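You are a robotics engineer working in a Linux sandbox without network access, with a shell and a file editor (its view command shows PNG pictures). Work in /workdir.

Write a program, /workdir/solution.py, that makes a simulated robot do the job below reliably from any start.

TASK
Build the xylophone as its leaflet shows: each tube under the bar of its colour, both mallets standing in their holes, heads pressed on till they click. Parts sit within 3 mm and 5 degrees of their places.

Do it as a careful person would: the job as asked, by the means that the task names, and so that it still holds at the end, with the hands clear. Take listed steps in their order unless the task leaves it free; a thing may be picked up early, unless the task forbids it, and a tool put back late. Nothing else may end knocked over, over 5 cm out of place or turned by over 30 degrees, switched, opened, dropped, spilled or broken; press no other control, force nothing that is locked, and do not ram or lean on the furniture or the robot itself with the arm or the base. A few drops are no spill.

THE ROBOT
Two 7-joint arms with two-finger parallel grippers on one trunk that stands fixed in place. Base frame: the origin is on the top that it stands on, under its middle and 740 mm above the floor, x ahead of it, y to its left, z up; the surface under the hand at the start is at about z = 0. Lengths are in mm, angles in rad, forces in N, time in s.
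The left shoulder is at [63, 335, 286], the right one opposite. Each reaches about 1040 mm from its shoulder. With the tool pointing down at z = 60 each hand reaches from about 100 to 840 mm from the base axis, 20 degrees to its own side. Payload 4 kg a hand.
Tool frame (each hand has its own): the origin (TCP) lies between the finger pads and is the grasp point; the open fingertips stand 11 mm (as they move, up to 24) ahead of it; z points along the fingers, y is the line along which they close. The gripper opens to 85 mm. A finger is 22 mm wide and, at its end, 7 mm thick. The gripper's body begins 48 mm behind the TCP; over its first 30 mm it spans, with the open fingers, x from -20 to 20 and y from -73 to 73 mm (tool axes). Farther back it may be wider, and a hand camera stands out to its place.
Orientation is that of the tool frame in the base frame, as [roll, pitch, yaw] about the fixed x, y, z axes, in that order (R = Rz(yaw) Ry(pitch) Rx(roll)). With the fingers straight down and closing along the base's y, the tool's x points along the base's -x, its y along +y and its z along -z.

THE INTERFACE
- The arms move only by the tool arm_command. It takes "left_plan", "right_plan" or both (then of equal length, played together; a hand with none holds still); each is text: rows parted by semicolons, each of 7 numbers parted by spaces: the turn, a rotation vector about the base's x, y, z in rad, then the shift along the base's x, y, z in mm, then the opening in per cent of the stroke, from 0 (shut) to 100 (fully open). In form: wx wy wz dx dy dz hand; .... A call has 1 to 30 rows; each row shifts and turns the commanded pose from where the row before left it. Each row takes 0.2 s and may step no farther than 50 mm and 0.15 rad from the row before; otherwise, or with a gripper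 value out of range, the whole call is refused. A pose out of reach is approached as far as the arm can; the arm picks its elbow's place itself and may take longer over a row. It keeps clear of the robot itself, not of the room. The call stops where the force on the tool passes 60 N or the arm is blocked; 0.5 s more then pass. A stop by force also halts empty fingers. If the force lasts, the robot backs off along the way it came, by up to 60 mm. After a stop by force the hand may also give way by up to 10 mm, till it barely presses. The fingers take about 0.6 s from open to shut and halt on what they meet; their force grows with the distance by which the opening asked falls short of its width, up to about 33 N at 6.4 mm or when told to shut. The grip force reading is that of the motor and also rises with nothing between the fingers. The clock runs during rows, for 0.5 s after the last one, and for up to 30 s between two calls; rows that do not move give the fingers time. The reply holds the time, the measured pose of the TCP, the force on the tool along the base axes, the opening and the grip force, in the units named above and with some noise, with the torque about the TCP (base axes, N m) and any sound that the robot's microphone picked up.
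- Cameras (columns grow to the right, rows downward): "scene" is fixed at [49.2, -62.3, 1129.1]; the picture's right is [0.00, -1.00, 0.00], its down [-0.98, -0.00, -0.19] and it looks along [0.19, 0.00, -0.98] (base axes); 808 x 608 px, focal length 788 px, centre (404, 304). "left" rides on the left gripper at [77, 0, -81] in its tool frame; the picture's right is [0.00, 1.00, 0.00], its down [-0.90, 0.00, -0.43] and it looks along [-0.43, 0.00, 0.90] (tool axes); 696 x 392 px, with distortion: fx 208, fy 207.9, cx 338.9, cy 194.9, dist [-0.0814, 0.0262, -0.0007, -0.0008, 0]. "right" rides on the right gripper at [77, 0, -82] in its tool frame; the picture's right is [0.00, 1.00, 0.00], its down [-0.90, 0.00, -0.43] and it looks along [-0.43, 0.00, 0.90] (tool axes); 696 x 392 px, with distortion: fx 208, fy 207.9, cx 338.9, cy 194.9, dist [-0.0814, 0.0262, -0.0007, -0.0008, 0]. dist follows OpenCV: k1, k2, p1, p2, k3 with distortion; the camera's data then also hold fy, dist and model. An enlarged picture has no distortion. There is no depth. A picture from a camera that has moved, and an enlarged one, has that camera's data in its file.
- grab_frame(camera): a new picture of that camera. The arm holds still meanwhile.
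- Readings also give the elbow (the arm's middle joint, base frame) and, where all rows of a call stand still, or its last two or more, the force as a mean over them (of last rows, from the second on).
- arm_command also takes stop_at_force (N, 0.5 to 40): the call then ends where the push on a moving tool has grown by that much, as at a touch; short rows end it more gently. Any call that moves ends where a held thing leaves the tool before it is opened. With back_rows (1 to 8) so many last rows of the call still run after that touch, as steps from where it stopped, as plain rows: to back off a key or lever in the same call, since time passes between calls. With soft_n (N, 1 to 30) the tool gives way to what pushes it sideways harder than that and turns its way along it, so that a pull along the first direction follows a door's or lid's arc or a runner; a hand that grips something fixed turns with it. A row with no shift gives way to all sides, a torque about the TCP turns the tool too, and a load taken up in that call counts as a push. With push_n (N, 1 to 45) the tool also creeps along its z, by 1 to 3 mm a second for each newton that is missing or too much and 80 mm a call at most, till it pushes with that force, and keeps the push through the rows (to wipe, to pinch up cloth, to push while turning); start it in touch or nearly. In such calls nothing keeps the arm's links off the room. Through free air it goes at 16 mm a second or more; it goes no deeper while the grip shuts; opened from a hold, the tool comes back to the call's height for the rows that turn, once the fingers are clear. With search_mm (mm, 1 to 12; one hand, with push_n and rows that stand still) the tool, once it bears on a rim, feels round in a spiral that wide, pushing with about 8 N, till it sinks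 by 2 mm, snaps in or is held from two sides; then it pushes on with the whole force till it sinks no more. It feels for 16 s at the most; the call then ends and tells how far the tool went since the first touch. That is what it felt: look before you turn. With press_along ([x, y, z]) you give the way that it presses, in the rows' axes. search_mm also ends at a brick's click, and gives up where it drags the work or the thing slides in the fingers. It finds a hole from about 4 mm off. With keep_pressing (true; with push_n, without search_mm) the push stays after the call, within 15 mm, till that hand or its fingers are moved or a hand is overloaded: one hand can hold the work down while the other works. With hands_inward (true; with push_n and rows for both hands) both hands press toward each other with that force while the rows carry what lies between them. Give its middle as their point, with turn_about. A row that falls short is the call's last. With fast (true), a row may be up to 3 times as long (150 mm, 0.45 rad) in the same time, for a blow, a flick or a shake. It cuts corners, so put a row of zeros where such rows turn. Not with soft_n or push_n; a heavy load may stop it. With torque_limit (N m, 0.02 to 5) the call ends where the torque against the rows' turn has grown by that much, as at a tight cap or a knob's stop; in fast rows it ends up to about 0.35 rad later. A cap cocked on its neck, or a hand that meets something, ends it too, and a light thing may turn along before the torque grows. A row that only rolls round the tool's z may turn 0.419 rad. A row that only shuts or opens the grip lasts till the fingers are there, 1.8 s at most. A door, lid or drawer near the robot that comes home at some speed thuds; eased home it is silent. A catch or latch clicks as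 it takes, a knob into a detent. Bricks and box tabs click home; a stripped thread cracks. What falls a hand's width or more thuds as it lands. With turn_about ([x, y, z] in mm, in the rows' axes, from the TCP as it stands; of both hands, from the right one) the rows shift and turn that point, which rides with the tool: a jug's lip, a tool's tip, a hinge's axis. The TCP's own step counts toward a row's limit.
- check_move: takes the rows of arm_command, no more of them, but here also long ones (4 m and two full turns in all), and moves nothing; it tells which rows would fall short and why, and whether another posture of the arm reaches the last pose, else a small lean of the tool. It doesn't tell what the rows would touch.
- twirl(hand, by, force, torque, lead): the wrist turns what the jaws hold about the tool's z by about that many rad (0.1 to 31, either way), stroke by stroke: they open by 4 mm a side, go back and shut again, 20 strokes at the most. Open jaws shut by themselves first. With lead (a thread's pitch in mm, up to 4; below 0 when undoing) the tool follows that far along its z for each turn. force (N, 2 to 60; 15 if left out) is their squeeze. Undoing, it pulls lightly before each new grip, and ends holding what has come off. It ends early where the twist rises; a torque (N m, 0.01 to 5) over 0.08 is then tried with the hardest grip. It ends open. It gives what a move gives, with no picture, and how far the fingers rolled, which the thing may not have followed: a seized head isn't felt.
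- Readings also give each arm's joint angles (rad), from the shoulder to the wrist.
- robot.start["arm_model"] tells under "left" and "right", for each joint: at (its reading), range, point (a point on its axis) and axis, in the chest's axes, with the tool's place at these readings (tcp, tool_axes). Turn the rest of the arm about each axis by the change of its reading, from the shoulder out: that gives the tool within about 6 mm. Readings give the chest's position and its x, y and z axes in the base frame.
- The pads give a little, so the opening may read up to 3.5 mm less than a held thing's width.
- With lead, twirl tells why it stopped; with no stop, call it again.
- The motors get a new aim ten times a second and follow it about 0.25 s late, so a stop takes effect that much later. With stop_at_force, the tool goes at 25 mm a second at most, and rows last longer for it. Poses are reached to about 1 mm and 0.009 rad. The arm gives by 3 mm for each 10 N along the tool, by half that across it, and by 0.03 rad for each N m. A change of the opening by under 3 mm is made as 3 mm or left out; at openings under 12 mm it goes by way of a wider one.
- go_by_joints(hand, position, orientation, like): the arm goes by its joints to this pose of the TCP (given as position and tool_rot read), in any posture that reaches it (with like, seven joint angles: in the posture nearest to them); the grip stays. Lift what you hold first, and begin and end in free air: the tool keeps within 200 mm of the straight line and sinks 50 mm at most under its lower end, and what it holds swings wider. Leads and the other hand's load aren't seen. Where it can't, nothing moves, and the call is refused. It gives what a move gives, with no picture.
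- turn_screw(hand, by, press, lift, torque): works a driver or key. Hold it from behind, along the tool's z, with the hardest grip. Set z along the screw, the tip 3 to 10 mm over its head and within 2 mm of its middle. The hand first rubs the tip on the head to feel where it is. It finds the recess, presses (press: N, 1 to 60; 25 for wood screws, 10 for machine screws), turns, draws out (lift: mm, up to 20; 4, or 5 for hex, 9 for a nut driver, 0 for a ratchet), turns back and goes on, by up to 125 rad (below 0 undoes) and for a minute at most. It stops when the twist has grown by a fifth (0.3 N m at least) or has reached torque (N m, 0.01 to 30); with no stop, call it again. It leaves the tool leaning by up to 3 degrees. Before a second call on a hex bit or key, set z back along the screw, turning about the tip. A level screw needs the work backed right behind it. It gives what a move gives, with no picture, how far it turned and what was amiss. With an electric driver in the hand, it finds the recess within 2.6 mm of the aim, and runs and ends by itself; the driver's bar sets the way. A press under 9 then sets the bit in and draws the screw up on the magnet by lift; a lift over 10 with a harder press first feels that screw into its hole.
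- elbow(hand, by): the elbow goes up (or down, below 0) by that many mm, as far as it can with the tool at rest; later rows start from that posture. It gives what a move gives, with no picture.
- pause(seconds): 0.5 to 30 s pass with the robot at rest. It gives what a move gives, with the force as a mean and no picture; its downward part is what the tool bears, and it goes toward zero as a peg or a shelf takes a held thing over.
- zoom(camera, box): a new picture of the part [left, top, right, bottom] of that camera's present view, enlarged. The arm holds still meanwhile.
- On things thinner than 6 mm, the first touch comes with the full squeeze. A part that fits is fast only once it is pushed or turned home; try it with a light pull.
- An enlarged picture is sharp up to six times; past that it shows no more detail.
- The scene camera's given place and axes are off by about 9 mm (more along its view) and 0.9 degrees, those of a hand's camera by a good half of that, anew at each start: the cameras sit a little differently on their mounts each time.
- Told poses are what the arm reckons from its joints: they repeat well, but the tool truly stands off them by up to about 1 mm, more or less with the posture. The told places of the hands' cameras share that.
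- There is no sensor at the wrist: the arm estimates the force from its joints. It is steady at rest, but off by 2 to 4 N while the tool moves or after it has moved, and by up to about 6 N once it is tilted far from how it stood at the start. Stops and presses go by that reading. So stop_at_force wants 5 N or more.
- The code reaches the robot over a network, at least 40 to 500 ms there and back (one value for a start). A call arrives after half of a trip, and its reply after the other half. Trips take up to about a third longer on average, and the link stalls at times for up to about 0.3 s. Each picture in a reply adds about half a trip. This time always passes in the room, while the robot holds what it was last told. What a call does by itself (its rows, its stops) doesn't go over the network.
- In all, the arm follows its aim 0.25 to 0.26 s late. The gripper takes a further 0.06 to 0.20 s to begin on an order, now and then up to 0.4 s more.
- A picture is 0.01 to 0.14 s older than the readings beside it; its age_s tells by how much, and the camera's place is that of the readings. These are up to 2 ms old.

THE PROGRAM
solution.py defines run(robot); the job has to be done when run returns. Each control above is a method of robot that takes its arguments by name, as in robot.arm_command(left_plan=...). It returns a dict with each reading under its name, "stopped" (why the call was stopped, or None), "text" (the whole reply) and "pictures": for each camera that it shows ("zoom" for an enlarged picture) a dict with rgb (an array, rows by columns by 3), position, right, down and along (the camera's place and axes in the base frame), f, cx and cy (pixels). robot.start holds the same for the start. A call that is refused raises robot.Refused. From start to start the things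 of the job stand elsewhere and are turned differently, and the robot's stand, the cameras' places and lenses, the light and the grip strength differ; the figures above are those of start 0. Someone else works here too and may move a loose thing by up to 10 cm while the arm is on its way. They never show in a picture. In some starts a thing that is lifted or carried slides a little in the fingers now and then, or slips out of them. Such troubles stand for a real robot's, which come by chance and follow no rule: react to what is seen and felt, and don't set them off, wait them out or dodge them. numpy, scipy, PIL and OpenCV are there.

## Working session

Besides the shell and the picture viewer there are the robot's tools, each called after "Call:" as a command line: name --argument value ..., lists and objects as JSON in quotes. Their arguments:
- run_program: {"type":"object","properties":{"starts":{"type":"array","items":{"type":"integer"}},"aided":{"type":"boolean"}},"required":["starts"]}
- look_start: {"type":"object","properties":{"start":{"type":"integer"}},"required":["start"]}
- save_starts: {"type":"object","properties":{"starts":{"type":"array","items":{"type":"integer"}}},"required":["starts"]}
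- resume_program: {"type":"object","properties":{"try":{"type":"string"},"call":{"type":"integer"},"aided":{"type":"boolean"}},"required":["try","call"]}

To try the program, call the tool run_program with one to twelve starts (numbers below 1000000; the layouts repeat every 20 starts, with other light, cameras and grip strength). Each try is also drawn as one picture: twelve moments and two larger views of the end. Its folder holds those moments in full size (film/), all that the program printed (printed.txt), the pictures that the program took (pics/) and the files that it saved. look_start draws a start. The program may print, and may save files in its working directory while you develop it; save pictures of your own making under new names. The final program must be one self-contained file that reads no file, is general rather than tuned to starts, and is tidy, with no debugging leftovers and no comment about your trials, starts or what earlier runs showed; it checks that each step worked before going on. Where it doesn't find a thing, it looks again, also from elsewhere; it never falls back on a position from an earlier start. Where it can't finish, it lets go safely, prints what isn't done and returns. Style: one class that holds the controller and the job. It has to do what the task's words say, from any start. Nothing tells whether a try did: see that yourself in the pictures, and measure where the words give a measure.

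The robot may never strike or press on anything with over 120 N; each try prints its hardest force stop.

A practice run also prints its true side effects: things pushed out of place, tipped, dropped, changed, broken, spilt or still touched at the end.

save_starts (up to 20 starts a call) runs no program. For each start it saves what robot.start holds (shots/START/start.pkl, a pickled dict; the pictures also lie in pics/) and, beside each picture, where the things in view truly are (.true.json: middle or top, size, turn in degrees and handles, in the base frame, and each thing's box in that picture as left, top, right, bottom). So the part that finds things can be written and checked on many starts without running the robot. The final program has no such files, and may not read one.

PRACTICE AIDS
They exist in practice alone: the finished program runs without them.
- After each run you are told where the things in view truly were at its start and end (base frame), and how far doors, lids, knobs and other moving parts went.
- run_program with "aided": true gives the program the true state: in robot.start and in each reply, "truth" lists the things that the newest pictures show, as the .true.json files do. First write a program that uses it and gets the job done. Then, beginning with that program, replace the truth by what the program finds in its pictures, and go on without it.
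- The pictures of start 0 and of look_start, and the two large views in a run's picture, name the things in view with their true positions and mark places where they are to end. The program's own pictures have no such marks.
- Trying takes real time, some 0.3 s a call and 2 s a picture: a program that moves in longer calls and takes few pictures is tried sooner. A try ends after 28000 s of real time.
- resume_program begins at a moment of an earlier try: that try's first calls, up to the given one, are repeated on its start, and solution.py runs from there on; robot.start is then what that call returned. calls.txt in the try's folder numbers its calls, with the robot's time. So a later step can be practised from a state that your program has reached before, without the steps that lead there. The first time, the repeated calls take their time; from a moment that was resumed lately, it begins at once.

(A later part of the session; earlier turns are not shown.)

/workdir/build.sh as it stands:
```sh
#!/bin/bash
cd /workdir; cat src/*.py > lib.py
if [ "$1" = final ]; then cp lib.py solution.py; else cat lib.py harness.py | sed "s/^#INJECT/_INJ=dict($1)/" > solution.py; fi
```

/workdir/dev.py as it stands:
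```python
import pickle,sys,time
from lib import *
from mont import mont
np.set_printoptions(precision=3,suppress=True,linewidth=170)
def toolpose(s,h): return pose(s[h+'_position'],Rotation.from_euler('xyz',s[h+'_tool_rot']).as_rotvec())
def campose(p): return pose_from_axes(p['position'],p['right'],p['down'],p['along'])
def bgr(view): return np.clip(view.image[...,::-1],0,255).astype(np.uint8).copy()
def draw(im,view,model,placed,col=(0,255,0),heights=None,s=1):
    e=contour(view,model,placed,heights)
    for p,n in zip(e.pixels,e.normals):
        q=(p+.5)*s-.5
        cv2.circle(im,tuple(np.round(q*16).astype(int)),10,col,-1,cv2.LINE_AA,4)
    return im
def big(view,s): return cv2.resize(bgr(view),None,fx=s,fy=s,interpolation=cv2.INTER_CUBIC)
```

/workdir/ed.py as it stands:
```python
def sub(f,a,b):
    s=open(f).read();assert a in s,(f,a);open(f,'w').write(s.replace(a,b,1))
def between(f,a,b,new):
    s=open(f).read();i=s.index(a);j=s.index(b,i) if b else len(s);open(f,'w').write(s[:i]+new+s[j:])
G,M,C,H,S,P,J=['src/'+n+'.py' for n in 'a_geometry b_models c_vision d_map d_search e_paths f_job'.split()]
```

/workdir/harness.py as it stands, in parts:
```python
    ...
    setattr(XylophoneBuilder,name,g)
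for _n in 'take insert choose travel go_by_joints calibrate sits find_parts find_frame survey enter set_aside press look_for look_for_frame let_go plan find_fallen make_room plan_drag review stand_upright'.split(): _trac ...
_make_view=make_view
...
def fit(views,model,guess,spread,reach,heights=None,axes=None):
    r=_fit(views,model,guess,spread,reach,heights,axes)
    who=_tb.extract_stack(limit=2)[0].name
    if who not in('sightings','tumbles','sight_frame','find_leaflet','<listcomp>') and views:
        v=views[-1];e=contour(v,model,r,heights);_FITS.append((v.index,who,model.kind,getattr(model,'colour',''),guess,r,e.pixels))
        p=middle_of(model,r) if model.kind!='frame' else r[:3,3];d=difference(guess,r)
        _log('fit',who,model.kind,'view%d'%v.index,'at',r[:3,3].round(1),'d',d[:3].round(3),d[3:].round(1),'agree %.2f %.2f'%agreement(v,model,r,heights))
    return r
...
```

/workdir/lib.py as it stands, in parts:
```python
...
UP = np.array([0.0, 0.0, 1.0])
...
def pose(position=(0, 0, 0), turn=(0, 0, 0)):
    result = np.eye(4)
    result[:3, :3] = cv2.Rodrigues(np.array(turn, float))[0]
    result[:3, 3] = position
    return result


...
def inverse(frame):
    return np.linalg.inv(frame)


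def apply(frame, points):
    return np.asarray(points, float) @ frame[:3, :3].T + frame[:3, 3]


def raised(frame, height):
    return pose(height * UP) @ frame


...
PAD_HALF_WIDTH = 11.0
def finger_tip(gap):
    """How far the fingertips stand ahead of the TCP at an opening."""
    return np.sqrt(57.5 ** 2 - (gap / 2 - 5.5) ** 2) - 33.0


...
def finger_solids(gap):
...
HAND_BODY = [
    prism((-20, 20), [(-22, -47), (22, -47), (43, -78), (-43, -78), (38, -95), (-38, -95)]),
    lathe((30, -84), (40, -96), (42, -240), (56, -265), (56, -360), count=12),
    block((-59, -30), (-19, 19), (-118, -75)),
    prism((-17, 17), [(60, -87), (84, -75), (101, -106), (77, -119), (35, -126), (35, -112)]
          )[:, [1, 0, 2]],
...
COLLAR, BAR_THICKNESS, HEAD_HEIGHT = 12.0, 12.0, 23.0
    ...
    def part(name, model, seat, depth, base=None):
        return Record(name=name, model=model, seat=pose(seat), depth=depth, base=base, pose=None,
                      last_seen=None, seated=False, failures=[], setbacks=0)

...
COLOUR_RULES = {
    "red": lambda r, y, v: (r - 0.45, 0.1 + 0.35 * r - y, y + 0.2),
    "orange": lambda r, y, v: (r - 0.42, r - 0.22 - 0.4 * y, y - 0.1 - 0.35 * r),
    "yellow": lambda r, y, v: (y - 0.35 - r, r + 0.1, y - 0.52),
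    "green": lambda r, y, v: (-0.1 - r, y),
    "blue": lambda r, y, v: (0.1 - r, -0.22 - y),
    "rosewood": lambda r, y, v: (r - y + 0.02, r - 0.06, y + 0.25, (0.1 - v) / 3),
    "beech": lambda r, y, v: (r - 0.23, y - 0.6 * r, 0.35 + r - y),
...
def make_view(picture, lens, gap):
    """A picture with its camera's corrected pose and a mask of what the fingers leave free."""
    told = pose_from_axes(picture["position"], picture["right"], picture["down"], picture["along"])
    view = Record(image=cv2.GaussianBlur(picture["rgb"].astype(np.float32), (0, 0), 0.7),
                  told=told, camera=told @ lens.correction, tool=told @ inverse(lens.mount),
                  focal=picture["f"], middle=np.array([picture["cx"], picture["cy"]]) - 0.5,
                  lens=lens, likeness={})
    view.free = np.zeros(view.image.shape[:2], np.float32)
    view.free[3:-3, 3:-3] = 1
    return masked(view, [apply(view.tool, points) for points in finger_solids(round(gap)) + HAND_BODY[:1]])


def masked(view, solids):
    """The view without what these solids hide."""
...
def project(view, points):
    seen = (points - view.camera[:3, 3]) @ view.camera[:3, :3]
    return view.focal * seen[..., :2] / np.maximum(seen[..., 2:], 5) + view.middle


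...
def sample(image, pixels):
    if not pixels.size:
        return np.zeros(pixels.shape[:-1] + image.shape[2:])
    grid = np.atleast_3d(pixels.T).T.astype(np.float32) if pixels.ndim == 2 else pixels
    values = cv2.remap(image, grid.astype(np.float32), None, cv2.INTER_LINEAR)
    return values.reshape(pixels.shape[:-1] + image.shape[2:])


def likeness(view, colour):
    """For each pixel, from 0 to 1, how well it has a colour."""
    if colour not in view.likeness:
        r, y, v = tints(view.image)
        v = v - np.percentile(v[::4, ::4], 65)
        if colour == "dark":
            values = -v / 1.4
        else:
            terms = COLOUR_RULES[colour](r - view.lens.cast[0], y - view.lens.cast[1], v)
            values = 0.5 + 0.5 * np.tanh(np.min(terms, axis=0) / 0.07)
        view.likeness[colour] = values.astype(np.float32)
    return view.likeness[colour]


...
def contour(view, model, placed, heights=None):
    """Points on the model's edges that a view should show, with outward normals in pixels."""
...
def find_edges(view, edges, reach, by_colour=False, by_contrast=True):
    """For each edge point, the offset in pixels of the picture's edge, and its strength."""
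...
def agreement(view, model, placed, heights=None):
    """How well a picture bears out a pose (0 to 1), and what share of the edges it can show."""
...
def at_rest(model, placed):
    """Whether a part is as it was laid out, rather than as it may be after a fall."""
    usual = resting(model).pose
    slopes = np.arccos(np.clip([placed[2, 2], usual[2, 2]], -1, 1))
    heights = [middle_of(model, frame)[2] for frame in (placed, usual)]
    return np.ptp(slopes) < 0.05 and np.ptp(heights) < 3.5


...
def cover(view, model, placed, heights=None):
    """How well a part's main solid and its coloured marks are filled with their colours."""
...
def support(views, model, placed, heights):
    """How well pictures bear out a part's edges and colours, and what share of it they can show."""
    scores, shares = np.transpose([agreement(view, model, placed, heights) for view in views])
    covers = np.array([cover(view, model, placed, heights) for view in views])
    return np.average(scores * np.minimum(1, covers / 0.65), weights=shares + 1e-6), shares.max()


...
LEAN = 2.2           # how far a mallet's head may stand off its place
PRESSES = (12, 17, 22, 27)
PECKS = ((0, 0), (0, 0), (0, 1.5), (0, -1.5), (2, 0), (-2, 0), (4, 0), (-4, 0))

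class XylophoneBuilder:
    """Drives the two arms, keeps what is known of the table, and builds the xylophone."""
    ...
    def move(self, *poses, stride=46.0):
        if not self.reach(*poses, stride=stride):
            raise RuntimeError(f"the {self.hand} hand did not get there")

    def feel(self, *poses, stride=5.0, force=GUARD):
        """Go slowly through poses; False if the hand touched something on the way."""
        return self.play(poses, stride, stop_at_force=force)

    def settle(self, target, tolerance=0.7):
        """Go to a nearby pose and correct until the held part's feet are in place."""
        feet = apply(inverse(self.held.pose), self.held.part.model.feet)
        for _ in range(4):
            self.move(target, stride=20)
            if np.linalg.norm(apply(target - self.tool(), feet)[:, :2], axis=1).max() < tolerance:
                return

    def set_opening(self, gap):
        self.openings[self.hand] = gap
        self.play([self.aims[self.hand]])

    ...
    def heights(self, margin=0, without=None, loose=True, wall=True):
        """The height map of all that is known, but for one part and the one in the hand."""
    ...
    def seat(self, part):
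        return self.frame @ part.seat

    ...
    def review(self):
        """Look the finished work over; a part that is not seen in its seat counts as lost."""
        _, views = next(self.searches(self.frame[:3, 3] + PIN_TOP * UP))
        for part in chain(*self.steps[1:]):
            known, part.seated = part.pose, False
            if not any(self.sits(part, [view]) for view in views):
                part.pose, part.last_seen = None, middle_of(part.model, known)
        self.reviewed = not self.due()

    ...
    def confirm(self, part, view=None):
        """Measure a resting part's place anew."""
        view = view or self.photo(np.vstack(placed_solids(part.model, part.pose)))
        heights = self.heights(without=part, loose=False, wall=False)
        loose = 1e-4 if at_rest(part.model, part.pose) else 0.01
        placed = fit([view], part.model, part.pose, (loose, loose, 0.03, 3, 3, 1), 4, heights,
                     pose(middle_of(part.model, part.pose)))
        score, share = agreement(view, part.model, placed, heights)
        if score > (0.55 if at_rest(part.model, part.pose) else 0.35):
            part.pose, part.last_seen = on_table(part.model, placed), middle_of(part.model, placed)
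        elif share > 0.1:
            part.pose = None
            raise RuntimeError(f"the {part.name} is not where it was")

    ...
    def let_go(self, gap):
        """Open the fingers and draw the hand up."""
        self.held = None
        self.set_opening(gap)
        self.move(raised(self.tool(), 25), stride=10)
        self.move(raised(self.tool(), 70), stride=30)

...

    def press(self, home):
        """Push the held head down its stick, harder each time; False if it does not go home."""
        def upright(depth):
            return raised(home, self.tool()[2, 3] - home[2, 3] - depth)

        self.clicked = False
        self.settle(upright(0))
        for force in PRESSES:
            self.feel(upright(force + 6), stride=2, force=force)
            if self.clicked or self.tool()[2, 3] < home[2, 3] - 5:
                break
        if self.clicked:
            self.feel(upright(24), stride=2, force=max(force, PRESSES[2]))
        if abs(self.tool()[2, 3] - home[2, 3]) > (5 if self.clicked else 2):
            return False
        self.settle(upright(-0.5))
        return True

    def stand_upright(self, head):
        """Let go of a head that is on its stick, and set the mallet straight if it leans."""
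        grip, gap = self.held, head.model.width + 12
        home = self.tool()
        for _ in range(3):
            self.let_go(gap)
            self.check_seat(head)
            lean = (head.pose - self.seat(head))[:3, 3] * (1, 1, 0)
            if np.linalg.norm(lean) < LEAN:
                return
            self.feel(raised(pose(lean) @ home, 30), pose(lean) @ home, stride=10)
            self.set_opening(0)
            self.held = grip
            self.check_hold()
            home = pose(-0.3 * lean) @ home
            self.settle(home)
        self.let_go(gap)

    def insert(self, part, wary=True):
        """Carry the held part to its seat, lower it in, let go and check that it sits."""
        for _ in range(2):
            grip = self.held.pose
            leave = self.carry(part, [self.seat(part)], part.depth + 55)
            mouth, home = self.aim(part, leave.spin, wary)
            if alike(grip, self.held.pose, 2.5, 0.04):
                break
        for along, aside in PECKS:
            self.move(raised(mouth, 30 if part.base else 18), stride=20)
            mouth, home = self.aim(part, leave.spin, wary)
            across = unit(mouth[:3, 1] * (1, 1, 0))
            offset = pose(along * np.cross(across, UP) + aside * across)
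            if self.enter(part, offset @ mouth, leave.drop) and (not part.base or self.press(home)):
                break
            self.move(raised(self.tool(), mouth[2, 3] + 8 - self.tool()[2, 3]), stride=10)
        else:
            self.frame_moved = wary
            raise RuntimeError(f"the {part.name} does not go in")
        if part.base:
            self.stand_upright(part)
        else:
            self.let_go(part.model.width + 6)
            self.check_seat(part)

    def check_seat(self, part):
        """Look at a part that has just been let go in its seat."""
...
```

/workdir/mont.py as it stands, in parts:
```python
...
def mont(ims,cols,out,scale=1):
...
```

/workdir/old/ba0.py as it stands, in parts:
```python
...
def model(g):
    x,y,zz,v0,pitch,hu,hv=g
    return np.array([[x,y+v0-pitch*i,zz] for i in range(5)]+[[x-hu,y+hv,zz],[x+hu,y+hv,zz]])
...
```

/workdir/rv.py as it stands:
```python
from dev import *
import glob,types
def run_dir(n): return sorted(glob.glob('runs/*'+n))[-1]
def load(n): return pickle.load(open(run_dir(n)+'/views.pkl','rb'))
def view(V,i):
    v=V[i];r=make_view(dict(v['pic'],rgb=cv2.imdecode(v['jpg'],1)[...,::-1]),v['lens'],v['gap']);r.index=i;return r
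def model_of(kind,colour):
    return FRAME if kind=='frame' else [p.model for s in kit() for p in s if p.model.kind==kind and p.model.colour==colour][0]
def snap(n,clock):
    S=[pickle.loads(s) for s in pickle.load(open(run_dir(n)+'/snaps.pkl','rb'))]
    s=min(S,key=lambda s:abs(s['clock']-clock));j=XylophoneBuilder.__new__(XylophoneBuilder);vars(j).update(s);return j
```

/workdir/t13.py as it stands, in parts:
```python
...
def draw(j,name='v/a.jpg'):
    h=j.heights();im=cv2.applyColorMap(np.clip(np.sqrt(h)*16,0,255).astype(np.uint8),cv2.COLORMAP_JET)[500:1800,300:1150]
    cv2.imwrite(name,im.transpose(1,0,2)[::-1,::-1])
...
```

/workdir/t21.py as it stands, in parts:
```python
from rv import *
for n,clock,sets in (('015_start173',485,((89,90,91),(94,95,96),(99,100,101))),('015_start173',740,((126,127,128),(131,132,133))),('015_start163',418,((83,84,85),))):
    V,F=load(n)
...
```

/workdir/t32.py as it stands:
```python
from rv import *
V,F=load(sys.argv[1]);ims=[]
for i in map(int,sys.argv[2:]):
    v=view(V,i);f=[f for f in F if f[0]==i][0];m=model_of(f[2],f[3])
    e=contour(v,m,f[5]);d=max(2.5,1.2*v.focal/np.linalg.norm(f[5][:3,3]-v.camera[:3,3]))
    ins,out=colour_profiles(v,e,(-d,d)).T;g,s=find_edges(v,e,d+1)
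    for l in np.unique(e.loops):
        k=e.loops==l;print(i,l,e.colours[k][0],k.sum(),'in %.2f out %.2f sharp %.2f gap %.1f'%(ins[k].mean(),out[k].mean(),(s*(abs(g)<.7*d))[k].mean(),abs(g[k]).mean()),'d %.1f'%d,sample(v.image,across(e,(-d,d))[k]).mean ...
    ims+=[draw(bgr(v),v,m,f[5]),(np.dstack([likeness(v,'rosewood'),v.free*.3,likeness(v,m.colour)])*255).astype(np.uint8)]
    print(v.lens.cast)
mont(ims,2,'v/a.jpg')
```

```bash
cd /workdir; cat > p6.py <<'E'
from ed import *
# colours
sub(C,'''    "yellow": lambda r, y, v: (y - 0.35 - r, r + 0.1, y - 0.52),''','''    "yellow": lambda r, y, v: (y - 0.35 - r, r + 0.1, y - 0.46),''')
sub(C,'''(r - y + 0.02, r - 0.06, y + 0.25, (0.1 - v) / 3),''','''(r - y + 0.02, r - 0.06, y + 0.25),''')
sub(C,'''            terms = COLOUR_RULES[colour](r - view.lens.cast[0], y - view.lens.cast[1], v)
            values = 0.5 + 0.5 * np.tanh(np.min(terms, axis=0) / 0.07)
''','''            r, y = r - view.lens.cast[0], y - view.lens.cast[1]
            reds = [r, r + 0.22 * (view.image[..., 0] > 246)] if colour == "orange" else [r]
            margins = [np.min(COLOUR_RULES[colour](red, y, v), axis=0) for red in reds]
            values = 0.5 + 0.5 * np.tanh(np.max(margins, axis=0) / 0.07)
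''')
sub(C,'''"""For each pixel, from 0 to 1, how well it has a colour."""''','''"""For each pixel, from 0 to 1, how well it has a colour; glare may cut off orange's red."""''')
# confirm
sub(J,'''        loose = 1e-4 if at_rest(part.model, part.pose) else 0.01
        placed = fit([view], part.model, part.pose, (loose, loose, 0.03, 3, 3, 1), 4, heights,
''','''        tilt = 1e-4 if at_rest(part.model, part.pose) else 0.01
        lift = 0.1 if at_rest(part.model, part.pose) and part.model.kind == "bar" else 1
        placed = fit([view], part.model, part.pose, (tilt, tilt, 0.03, 3, 3, lift), 4, heights,
''')
# review
sub(J,'''        for part in chain(*self.steps[1:]):
            known''','''        for part in self.steps[1] + self.steps[3]:
            known''')
sub(J,'''"""Look the finished work over; a part that is not seen in its seat counts as lost."""''','''"""Look over the bars and the heads; one that is not seen in its seat counts as lost."""''')
# settle
sub(J,'''        """Go to a nearby pose and correct until the held part's feet are in place."""
        feet = apply(inverse(self.held.pose), self.held.part.model.feet)
''','''        """Go to a nearby pose and correct until the held part's feet, or the TCP, are in place."""
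        feet = apply(inverse(self.held.pose), self.held.part.model.feet) if self.held else [(0, 0, 0)]
''')
between(J,'    def press(self, home):','    def insert(self','''    def press(self, home):
        """Push down toward a pose, harder each time until it clicks; False if nothing is met."""
        self.clicked = False
        self.settle(raised(home, self.tool()[2, 3] - home[2, 3]))
        for force in PRESSES:
            unhindered = self.feel(raised(home, 2 - GIVE * force), stride=2, force=force)
            if self.clicked:
                return True
        return not unhindered

    def press_from_above(self, head, home):
        """Press on a head with the shut fingertips, as the grip was too weak to make it click."""
        edge = PAD_HALF_WIDTH * np.round(np.clip(10 * home[2, 0], -1, 1))
        top = apply(self.seat(head), HEAD_HEIGHT * UP)
        tool = pose(top - apply(home, (-edge, 0, finger_tip(0)))) @ home
        self.set_opening(0)
        self.move(raised(tool, 50), raised(tool, 12), stride=20)
        self.press(raised(tool, -2))
        self.let_go(head.model.width + 12)

    def finish_mallet(self, head, home):
        """Let go of a head that is on its stick, see that it has clicked, and set the mallet straight."""
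        self.held, head.pose, head.last_seen = None, None, self.seat(head)[:3, 3]
        gap = head.model.width + 12
        self.feel(raised(home, -1), stride=2)
        home = raised(home, self.tool()[2, 3] - home[2, 3] + 0.5)
        self.settle(home)
        self.let_go(gap)
        if not self.clicked:
            self.press_from_above(head, home)
        for _ in range(3):
            self.check_seat(head)
            lean = (head.pose - self.seat(head))[:3, 3] * (1, 1, 0)
            if np.linalg.norm(lean) < LEAN:
                return
            self.move(raised(pose(lean) @ home, 60))
            self.feel(pose(lean) @ home, stride=10)
            self.set_opening(0)
            home = pose(-0.3 * lean) @ home
            self.settle(home)
            self.let_go(gap)

''')
sub(J,'''            self.stand_upright(part)
''','''            self.finish_mallet(part, home)
''')
sub(J,'''PRESSES = (12, 17, 22, 27)
''','''GIVE = 0.3           # how far the arm gives for each newton
PRESSES = (12, 17, 22, 27)
''')
sub('harness.py','stand_upright','finish_mallet press_from_above')
E
python p6.py && ./build.sh && python t32.py 019_start220 84 && python t32.py 019_start221 72 82 83 85
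```

```text
84 0 rosewood 33 in 1.00 out 0.80 sharp 0.88 gap 0.5 d 2.9 [[119.  88.  84.]
 [ 99.  78.  65.]]
84 3  12 in 0.00 out 0.00 sharp 1.00 gap 0.6 d 2.9 [[ 78.  51.  25.]
 [143. 103.  96.]]
[-0.026 -0.053]
72 0 beech 142 in 0.42 out 0.21 sharp 0.63 gap 0.9 d 2.5 [[178. 140. 110.]
 [167. 141. 119.]]
72 1 dark 14 in 0.93 out -0.03 sharp 1.00 gap 0.6 d 2.5 [[ 75.  44.  19.]
 [252. 200. 148.]]
72 2 dark 12 in 0.95 out -0.06 sharp 1.00 gap 0.7 d 2.5 [[ 71.  40.  17.]
 [253. 209. 156.]]
72 3 red 40 in 0.94 out 0.10 sharp 0.76 gap 1.3 d 2.5 [[213. 106. 103.]
 [241. 175. 145.]]
72 4 red 31 in 0.95 out 0.78 sharp 0.52 gap 1.9 d 2.5 [[174.  79.  76.]
 [132.  57.  48.]]
72 5 orange 40 in 0.69 out 0.07 sharp 0.69 gap 1.1 d 2.5 [[240. 163. 117.]
 [223. 173. 141.]]
72 6 orange 31 in 0.63 out 0.74 sharp 0.68 gap 1.3 d 2.5 [[214. 146. 106.]
 [149.  93.  60.]]
72 7 yellow 40 in 0.25 out 0.00 sharp 0.50 gap 1.4 d 2.5 [[212. 183. 144.]
 [181. 150. 137.]]
72 8 yellow 31 in 0.13 out 0.14 sharp 0.17 gap 1.9 d 2.5 [[213. 186. 159.]
 [217. 193. 171.]]
72 9 green 40 in 0.44 out 0.12 sharp 0.36 gap 1.5 d 2.5 [[158. 163. 142.]
 [173. 154. 142.]]
72 10 green 31 in 0.45 out 0.34 sharp 0.27 gap 1.4 d 2.5 [[157. 164. 142.]
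 [159. 157. 137.]]
72 11 blue 40 in 0.48 out 0.14 sharp 0.33 gap 1.4 d 2.5 [[132. 124. 152.]
 [154. 132. 139.]]
72 12 blue 31 in 0.50 out 0.38 sharp 0.36 gap 1.4 d 2.5 [[130. 124. 154.]
 [131. 116. 133.]]
72 13 black 122 in 0.35 out 0.03 sharp 0.45 gap 1.4 d 2.5 [[129. 103.  98.]
 [167. 128. 107.]]
72 14 black 160 in 0.32 out 0.04 sharp 0.40 gap 1.7 d 2.5 [[103.  79.  72.]
 [145. 110.  93.]]Traceback (most recent call last):
  File "/workdir/t32.py", line 9, in <module>
    ims+=[draw(bgr(v),v,m,f[5]),(np.dstack([likeness(v,'rosewood'),v.free*.3,likeness(v,m.colour)])*255).astype(np.uint8)]
                                                                                        ^^^^^^^^
AttributeError: 'types.SimpleNamespace' object has no attribute 'colour'
```

View /workdir/v/a.jpg

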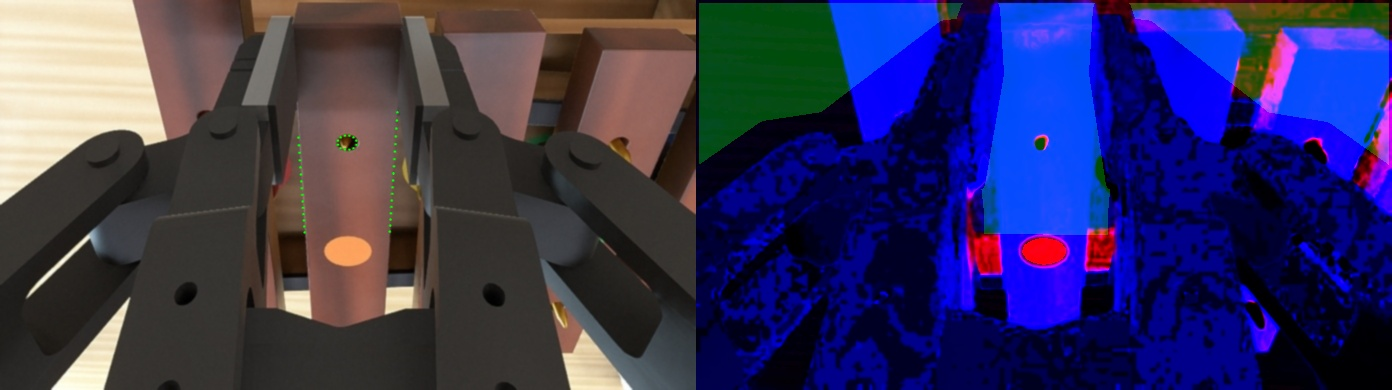

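```bash
cd /workdir; cat > t34.py <<'E'
from rv import *
V,F=load('019_start220')
for i,px in ((84,(400,312)),(83,(345,312)),(68,(400,343)),(81,(400,312)),(81,(280,310))):
    v=view(V,i);cam=inverse(v.tool)@v.camera;ray=cam[:3,:3]@np.r_[(np.array(px)-v.middle)/v.focal,1]
    print(i,[(cam[:3,3]+ray*(x-cam[0,3])/ray[0]).round(1) for x in(20,15,10)])
E
python t34.py; sed -i 's/f=\[f for f in F if f\[0\]==i\]\[0\]/f=[f for f in F if f[0]==i and f[2]!="frame"][0]/' t32.py; python t32.py 019_start221 72 82 83 85 | grep -v "^\s*\["
```

```text
84 [array([ 20. ,   5.5, -54.4]), array([ 15. ,   6. , -51.8]), array([ 10. ,   6.4, -49.2])]
83 [array([ 20. ,   0.4, -54.2]), array([ 15. ,   0.4, -51.6]), array([ 10. ,   0.4, -49.1])]
68 [array([ 20. ,   6.7, -54.1]), array([ 15. ,   7.3, -51.5]), array([ 10. ,   7.9, -48.9])]
81 [array([ 20. ,   5.5, -54.3]), array([ 15. ,   6. , -51.8]), array([ 10. ,   6.5, -49.2])]
81 [array([ 20. ,  -6.6, -54.2]), array([ 15. ,  -7.3, -51.6]), array([ 10. ,  -8.1, -49. ])]
72 0 rosewood 148 in 0.99 out 0.56 sharp 0.89 gap 0.5 d 2.6 [[165. 122. 114.]
72 1 yellow 18 in 0.45 out 0.00 sharp 1.00 gap 0.5 d 2.6 [[254. 253. 162.]
72 2  12 in 0.00 out 0.00 sharp 0.83 gap 0.8 d 2.6 [[ 63.  28.   6.]
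72 3  12 in 0.00 out 0.00 sharp 1.00 gap 0.8 d 2.6 [[58. 35. 14.]
82 0 rosewood 148 in 0.94 out 0.60 sharp 0.89 gap 0.5 d 2.8 [[165. 125. 117.]
82 1 orange 18 in 0.94 out 0.07 sharp 1.00 gap 0.5 d 2.8 [[254. 190. 123.]
82 2  12 in 0.00 out 0.00 sharp 1.00 gap 0.4 d 2.8 [[ 71.  37.  10.]
82 3  12 in 0.00 out 0.00 sharp 0.92 gap 1.0 d 2.8 [[ 70.  33.   8.]
83 0 rosewood 68 in 0.98 out 0.58 sharp 0.66 gap 1.0 d 2.5 [[159. 124. 117.]
83 1 orange 12 in 0.64 out 0.00 sharp 1.00 gap 0.5 d 2.5 [[254. 204. 154.]
83 2  12 in 0.00 out 0.00 sharp 1.00 gap 0.6 d 2.5 [[ 83.  48.  27.]
83 3  12 in 0.00 out 0.00 sharp 0.67 gap 1.2 d 2.5 [[127.  90.  53.]
85 0 rosewood 68 in 0.97 out 0.45 sharp 0.86 gap 0.9 d 2.5 [[137.  93.  78.]
85 1 orange 12 in 0.99 out 0.63 sharp 1.00 gap 0.4 d 2.5 [[254. 166.  84.]
85 2  12 in 0.00 out 0.00 sharp 0.58 gap 1.6 d 2.5 [[156. 113.  74.]
85 3  12 in 0.00 out 0.00 sharp 1.00 gap 0.7 d 2.5 [[ 90.  52.  27.]
```

View /workdir/v/a.jpg

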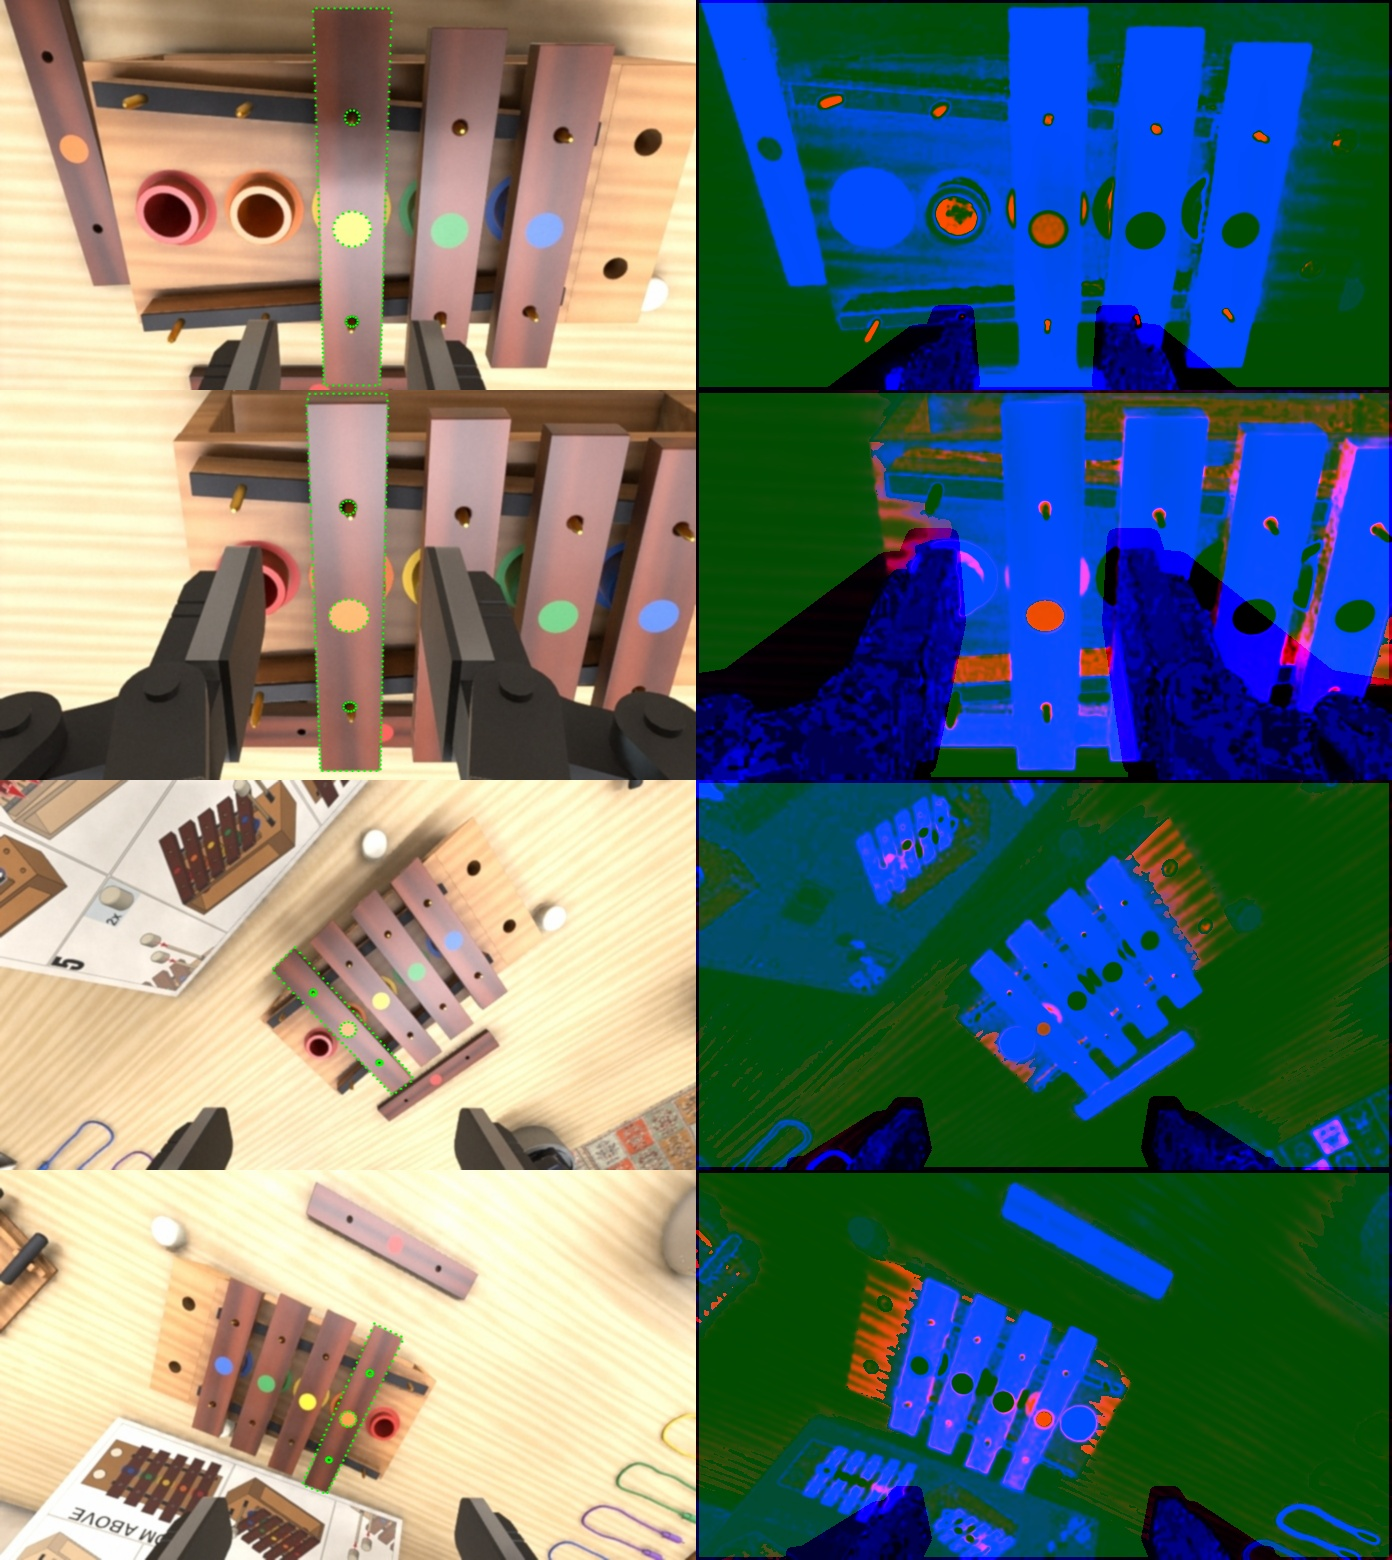

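```bash
cd /workdir; cat > p6.py <<'E'
from ed import *
sub(C,'''    return masked(view, [apply(view.tool, points) for points in finger_solids(round(gap)) + HAND_BODY[:1]])
''','''    hand = finger_solids(round(gap)) + [HAND_BODY[0] - 5 * UP]
    return masked(view, [apply(view.tool, points) for points in hand])
''')
E
python p6.py; ./build.sh; cat > t35.py <<'E'
"""margins of the seat test"""
from rv import *
import re
R=[]
for d in sorted(glob.glob('runs/01[5-9]_start*'))[int(sys.argv[1])::2]:
    V,F=pickle.load(open(d+'/views.pkl','rb'));S=[pickle.loads(s) for s in pickle.load(open(d+'/snaps.pkl','rb'))]
    L=open(d+'/log.txt').read().split('\n');n=0
    for k,l in enumerate(L):
        m=re.search(r'^\s*(\S+)( +)> sits (.*) \[view(\d+)\]',l)
        if not m or n>45: continue
        n+=1;t=float(m[1]);i=int(m[4]);s=[s for s in S if s['clock']<=t+.01][-1]
        j=XylophoneBuilder.__new__(XylophoneBuilder);vars(j).update(s);j.held=None
        part=[p for p in j.parts if p.name==m[3]][0];f=[f for f in F if f[0]==i and f[1]=='sits' and f[2]==part.model.kind and f[3]==part.model.colour]
        f=min(f,key=lambda f:np.linalg.norm(f[4]-j.seat(part)));seat=f[4];j.frame=seat@inverse(part.seat)
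        v=view(V,i);H=j.heights(without=part,wall=False);st=part.base or part
        p=fit([v],part.model,seat,(.02,.02,.005,.4,.4,4),8 if part.base else 4,H,pose(apply(j.seat(st),(0,0,st.depth/2))))
        sc,sh=support([v],part.model,p,H);e=contour(v,part.model,p,H);sharp=0
        if len(e.points)>11: g,w=find_edges(v,e,3.7);sharp=np.average(w*(abs(g)<1.9),weights=e.weights)
        own=any('follow_frame' in x for x in L[k-2:k]) or 'stand_upright' in ''.join(L[k-12:k]) and 'let_go' in ''.join(L[k-12:k])
        R.append((d[5:],i,part.name,part.model.kind,own,sc,sh,sharp,p[2,3]-seat[2,3],L[k+2].strip()[-5:] if 'sits' in L[k+2] else L[k+1].strip()[-5:]))
pickle.dump(R,open('sits%s.pkl'%sys.argv[1],'wb'))
E
time (python t35.py 0 & python t35.py 1; wait); cat > t36.py <<'E'
import pickle,numpy as np
R=pickle.load(open('sits0.pkl','rb'))+pickle.load(open('sits1.pkl','rb'))
for kind in('tube','bar','stick','head'):
    a=[r for r in R if r[3]==kind and r[4]];b=[r for r in R if r[3]==kind and not r[4] and r[6]>.2]
    f=lambda r:'%s/%d %s sc %.2f sh %.2f sharp %.2f dz %.1f %s'%(r[0][:3]+r[0][9:],r[1],r[2],*r[5:9],r[9])
    print('==',kind,len(a),len(b));print(*['  own '+f(r) for r in sorted(a,key=lambda r:r[5])[:6]],sep='\n');print('  dz',np.percentile([r[8] for r in a],[0,1,50,99,100]).round(1),'share',np.percentile([r[6] for r in a],[0,1,50]).round(2))
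    print(*['  oth '+f(r) for r in sorted(b,key=lambda r:-r[5]) if 'True' not in r[9]][:7],sep='\n')
    print(*['  otT '+f(r) for r in sorted(b,key=lambda r:r[5]) if 'True' in r[9]][:4],sep='\n')
E
python t36.py
```

```text
== tube 232 77
  own 015169/43 red tube sc 0.90 sh 0.88 sharp 0.90 dz -1.0  True
  own 018204/43 red tube sc 0.91 sh 0.88 sharp 0.92 dz 0.3  True
  own 015169/19 blue tube sc 0.91 sh 0.93 sharp 0.93 dz -2.4  True
  own 017203/44 red tube sc 0.92 sh 0.85 sharp 0.92 dz -0.2  True
  own 017210/37 orange tube sc 0.92 sh 0.88 sharp 0.93 dz -0.4  True
  own 017219/43 red tube sc 0.93 sh 0.88 sharp 0.95 dz 0.1  True
  dz [-2.5 -2.3 -0.6  1.   1.4] share [0.79 0.8  0.88]
  oth 018214/25 yellow tube sc 0.10 sh 0.84 sharp 0.34 dz -4.1 False
  oth 018211/32 yellow tube sc 0.10 sh 0.83 sharp 0.39 dz -3.7 False
  oth 018214/27 yellow tube sc 0.09 sh 0.84 sharp 0.31 dz -3.7 False
  oth 018214/60 green tube sc 0.09 sh 0.88 sharp 0.20 dz 0.3 False
  oth 018211/31 yellow tube sc 0.04 sh 0.91 sharp 0.42 dz -0.3 False
  oth 016181/24 green tube sc 0.04 sh 0.84 sharp 0.61 dz -3.6 False
  oth 018211/30 yellow tube sc 0.04 sh 0.86 sharp 0.35 dz -2.5 False

== bar 209 195
  own 017201/78 red bar sc 0.00 sh 0.80 sharp 0.61 dz -0.1 False
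  own 017219/61 orange bar sc 0.02 sh 0.93 sharp 0.67 dz -0.5 False
  own 016191/95 red bar sc 0.27 sh 0.69 sharp 0.51 dz -0.1 False
  own 017203/102 orange bar sc 0.62 sh 0.91 sharp 0.96 dz 0.1  True
  own 016185/56 orange bar sc 0.68 sh 0.91 sharp 0.96 dz -0.0  True
  own 019224/72 orange bar sc 0.73 sh 0.93 sharp 0.97 dz 0.2  True
  dz [-1.8 -1.8 -0.1  2.2  2.6] share [0.34 0.69 0.91]
  oth 019221/84 orange bar sc 0.87 sh 0.91 sharp 0.83 dz -0.8 False
  oth 019221/85 orange bar sc 0.82 sh 0.92 sharp 0.92 dz 1.9 False
  oth 019221/73 yellow bar sc 0.80 sh 0.90 sharp 0.88 dz 1.4 False
  oth 019221/83 orange bar sc 0.69 sh 0.96 sharp 0.79 dz 2.6 False
  oth 017200/85 green bar sc 0.29 sh 0.88 sharp 0.20 dz -4.8 False
  oth 016193/58 orange bar sc 0.23 sh 0.30 sharp 0.50 dz -0.3 False
  oth 016183/59 yellow bar sc 0.22 sh 0.89 sharp 0.39 dz -5.8 False
  otT 019226/119 orange bar sc 0.52 sh 0.91 sharp 0.99 dz -2.2  True
  otT 016191/97 red bar sc 0.60 sh 0.92 sharp 0.57 dz -0.6  True
  otT 017201/80 red bar sc 0.64 sh 0.90 sharp 0.65 dz -1.1  True
  otT 019229/104 orange bar sc 0.73 sh 0.92 sharp 0.98 dz -0.9  True
== stick 71 66
  own 019225/125 first stick sc 0.00 sh 0.65 sharp 0.12 dz 1.1 False
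  own 015173/107 first stick sc 0.14 sh 0.28 sharp 0.17 dz 0.1 False
  own 019225/156 first stick sc 0.17 sh 0.63 sharp 0.30 dz -0.3 False
  own 019225/146 first stick sc 0.36 sh 0.47 sharp 0.36 dz 1.8 False
  own 019225/171 first stick sc 0.59 sh 0.28 sharp 0.60 dz 2.6  True
  own 019222/94 second stick sc 0.64 sh 0.64 sharp 0.68 dz -0.2  True
  dz [-2.3 -1.9 -0.5  2.   2.6] share [0.26 0.26 0.62]
  oth 018212/103 first stick sc 0.44 sh 0.67 sharp 0.65 dz -0.4 False
  oth 018212/107 first stick sc 0.43 sh 0.67 sharp 0.63 dz -0.3 False
  oth 018212/99 first stick sc 0.42 sh 0.67 sharp 0.65 dz -0.4 False
  oth 018212/111 first stick sc 0.42 sh 0.67 sharp 0.70 dz -0.3 False
  oth 018212/89 first stick sc 0.36 sh 0.67 sharp 0.66 dz -0.1 False
  oth 018202/102 second stick sc 0.17 sh 0.69 sharp 0.31 dz -0.1 False
  oth 018202/109 second stick sc 0.16 sh 0.68 sharp 0.28 dz -0.2 False
  otT 017213/108 first stick sc 0.60 sh 0.62 sharp 0.69 dz -0.3  True
  otT 017213/117 second stick sc 0.80 sh 0.63 sharp 0.84 dz 0.6  True
== head 19 34
  own 019225/177 second head sc 0.79 sh 1.00 sharp 0.78 dz 1.0  True
  own 019229/97 first head sc 0.79 sh 1.00 sharp 0.73 dz 0.9  True
  own 019222/100 second head sc 0.83 sh 1.00 sharp 0.83 dz 0.3  True
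  own 019222/106 first head sc 0.85 sh 1.00 sharp 0.88 dz 0.2  True
  own 019227/110 first head sc 0.87 sh 1.00 sharp 0.84 dz 1.0  True
  own 019224/97 first head sc 0.89 sh 1.00 sharp 0.92 dz 1.1  True
  dz [0.2 0.2 1.  1.9 2. ] share [1. 1. 1.]
  oth 018206/132 first head sc 0.20 sh 0.29 sharp 0.55 dz -2.8 False
  oth 018217/96 first head sc 0.03 sh 0.66 sharp 0.23 dz -2.5 False
  oth 018202/140 second head sc 0.01 sh 1.00 sharp 0.22 dz -0.0 False
  oth 018202/146 second head sc 0.01 sh 1.00 sharp 0.22 dz 0.4 False
  oth 018202/143 second head sc 0.01 sh 1.00 sharp 0.20 dz -0.2 False
  oth 018202/155 second head sc 0.01 sh 1.00 sharp 0.16 dz -0.2 False
  oth 018202/152 second head sc 0.01 sh 1.00 sharp 0.16 dz 0.0 False
  otT 019222/108 second head sc 0.71 sh 1.00 sharp 0.79 dz 0.8  True
  otT 019222/107 first head sc 0.79 sh 0.62 sharp 0.83 dz 0.4  True
  otT 019226/120 second head sc 0.81 sh 1.00 sharp 0.90 dz -0.2  True
  otT 019229/105 second head sc 0.81 sh 1.00 sharp 0.86 dz 0.2  True
real	0m47.214s
user	1m19.964s
sys	0m1.901s
```

```bash
cd /workdir; python - <<'E'
import subprocess,cv2,numpy as np
from rv import *
ims=[]
for run,i in (('017_start201',78),('017_start219',61),('016_start191',95),('019_start226',119),('015_start173',107),('017_start203',102)):
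    V,F=load(run);v=view(V,i);f=[f for f in F if f[0]==i and f[1]=='sits'];f=[x for x in f if x[3]=='orange'] if i==119 else f;f=f[0];m=model_of(f[2],f[3])
    im=draw(bgr(v),v,m,f[5]);cv2.putText(im,run+' %d'%i,(5,20),0,.6,(0,0,255),2);ims.append(im)
    if f[2]=='bar':
        p=project(v,apply(f[5],np.array([(0,0,12.)])));c=sample(v.image,p)[0];L=np.log(c+6);print(run,c,L[0]-L[1]-v.lens.cast[0],L[1]-L[2]-v.lens.cast[1],sample(likeness(v,m.colour),p),cover(v,m,f[5]),agreement(v,m,f[5]))
mont(ims,2,'v/a.jpg')
E
```

```text
017_start201 [150.116 120.376 112.854] 0.20369661331176758 0.0514521598815918 [0.001] 0.003310084342956543 (0.5476224262737021, np.float64(0.87487150570831))
017_start219 [98.851 72.301 65.476] 0.30267417907714844 0.0831451416015625 [0.029] 0.026821374893188477 (0.5738665685231569, np.float64(0.999999999953808))
016_start191 [90.264 57.341 48.24 ] 0.4364079284667969 0.15879440307617188 [0.388] 0.3415399193763733 (0.5251707934662029, np.float64(0.7463307533120067))
019_start226 [217.077 148.449 111.326] 0.43878543853759766 0.3161661624908447 [0.619] 0.43033838272094727 (0.7678609087853036, np.float64(0.9999999999406374))
017_start203 [252.877 161.727 124.717] 0.4209688949584961 0.30240631103515625 [0.5] 0.501116931438446 (0.7943514624753876, np.float64(0.9999999999539845))
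```

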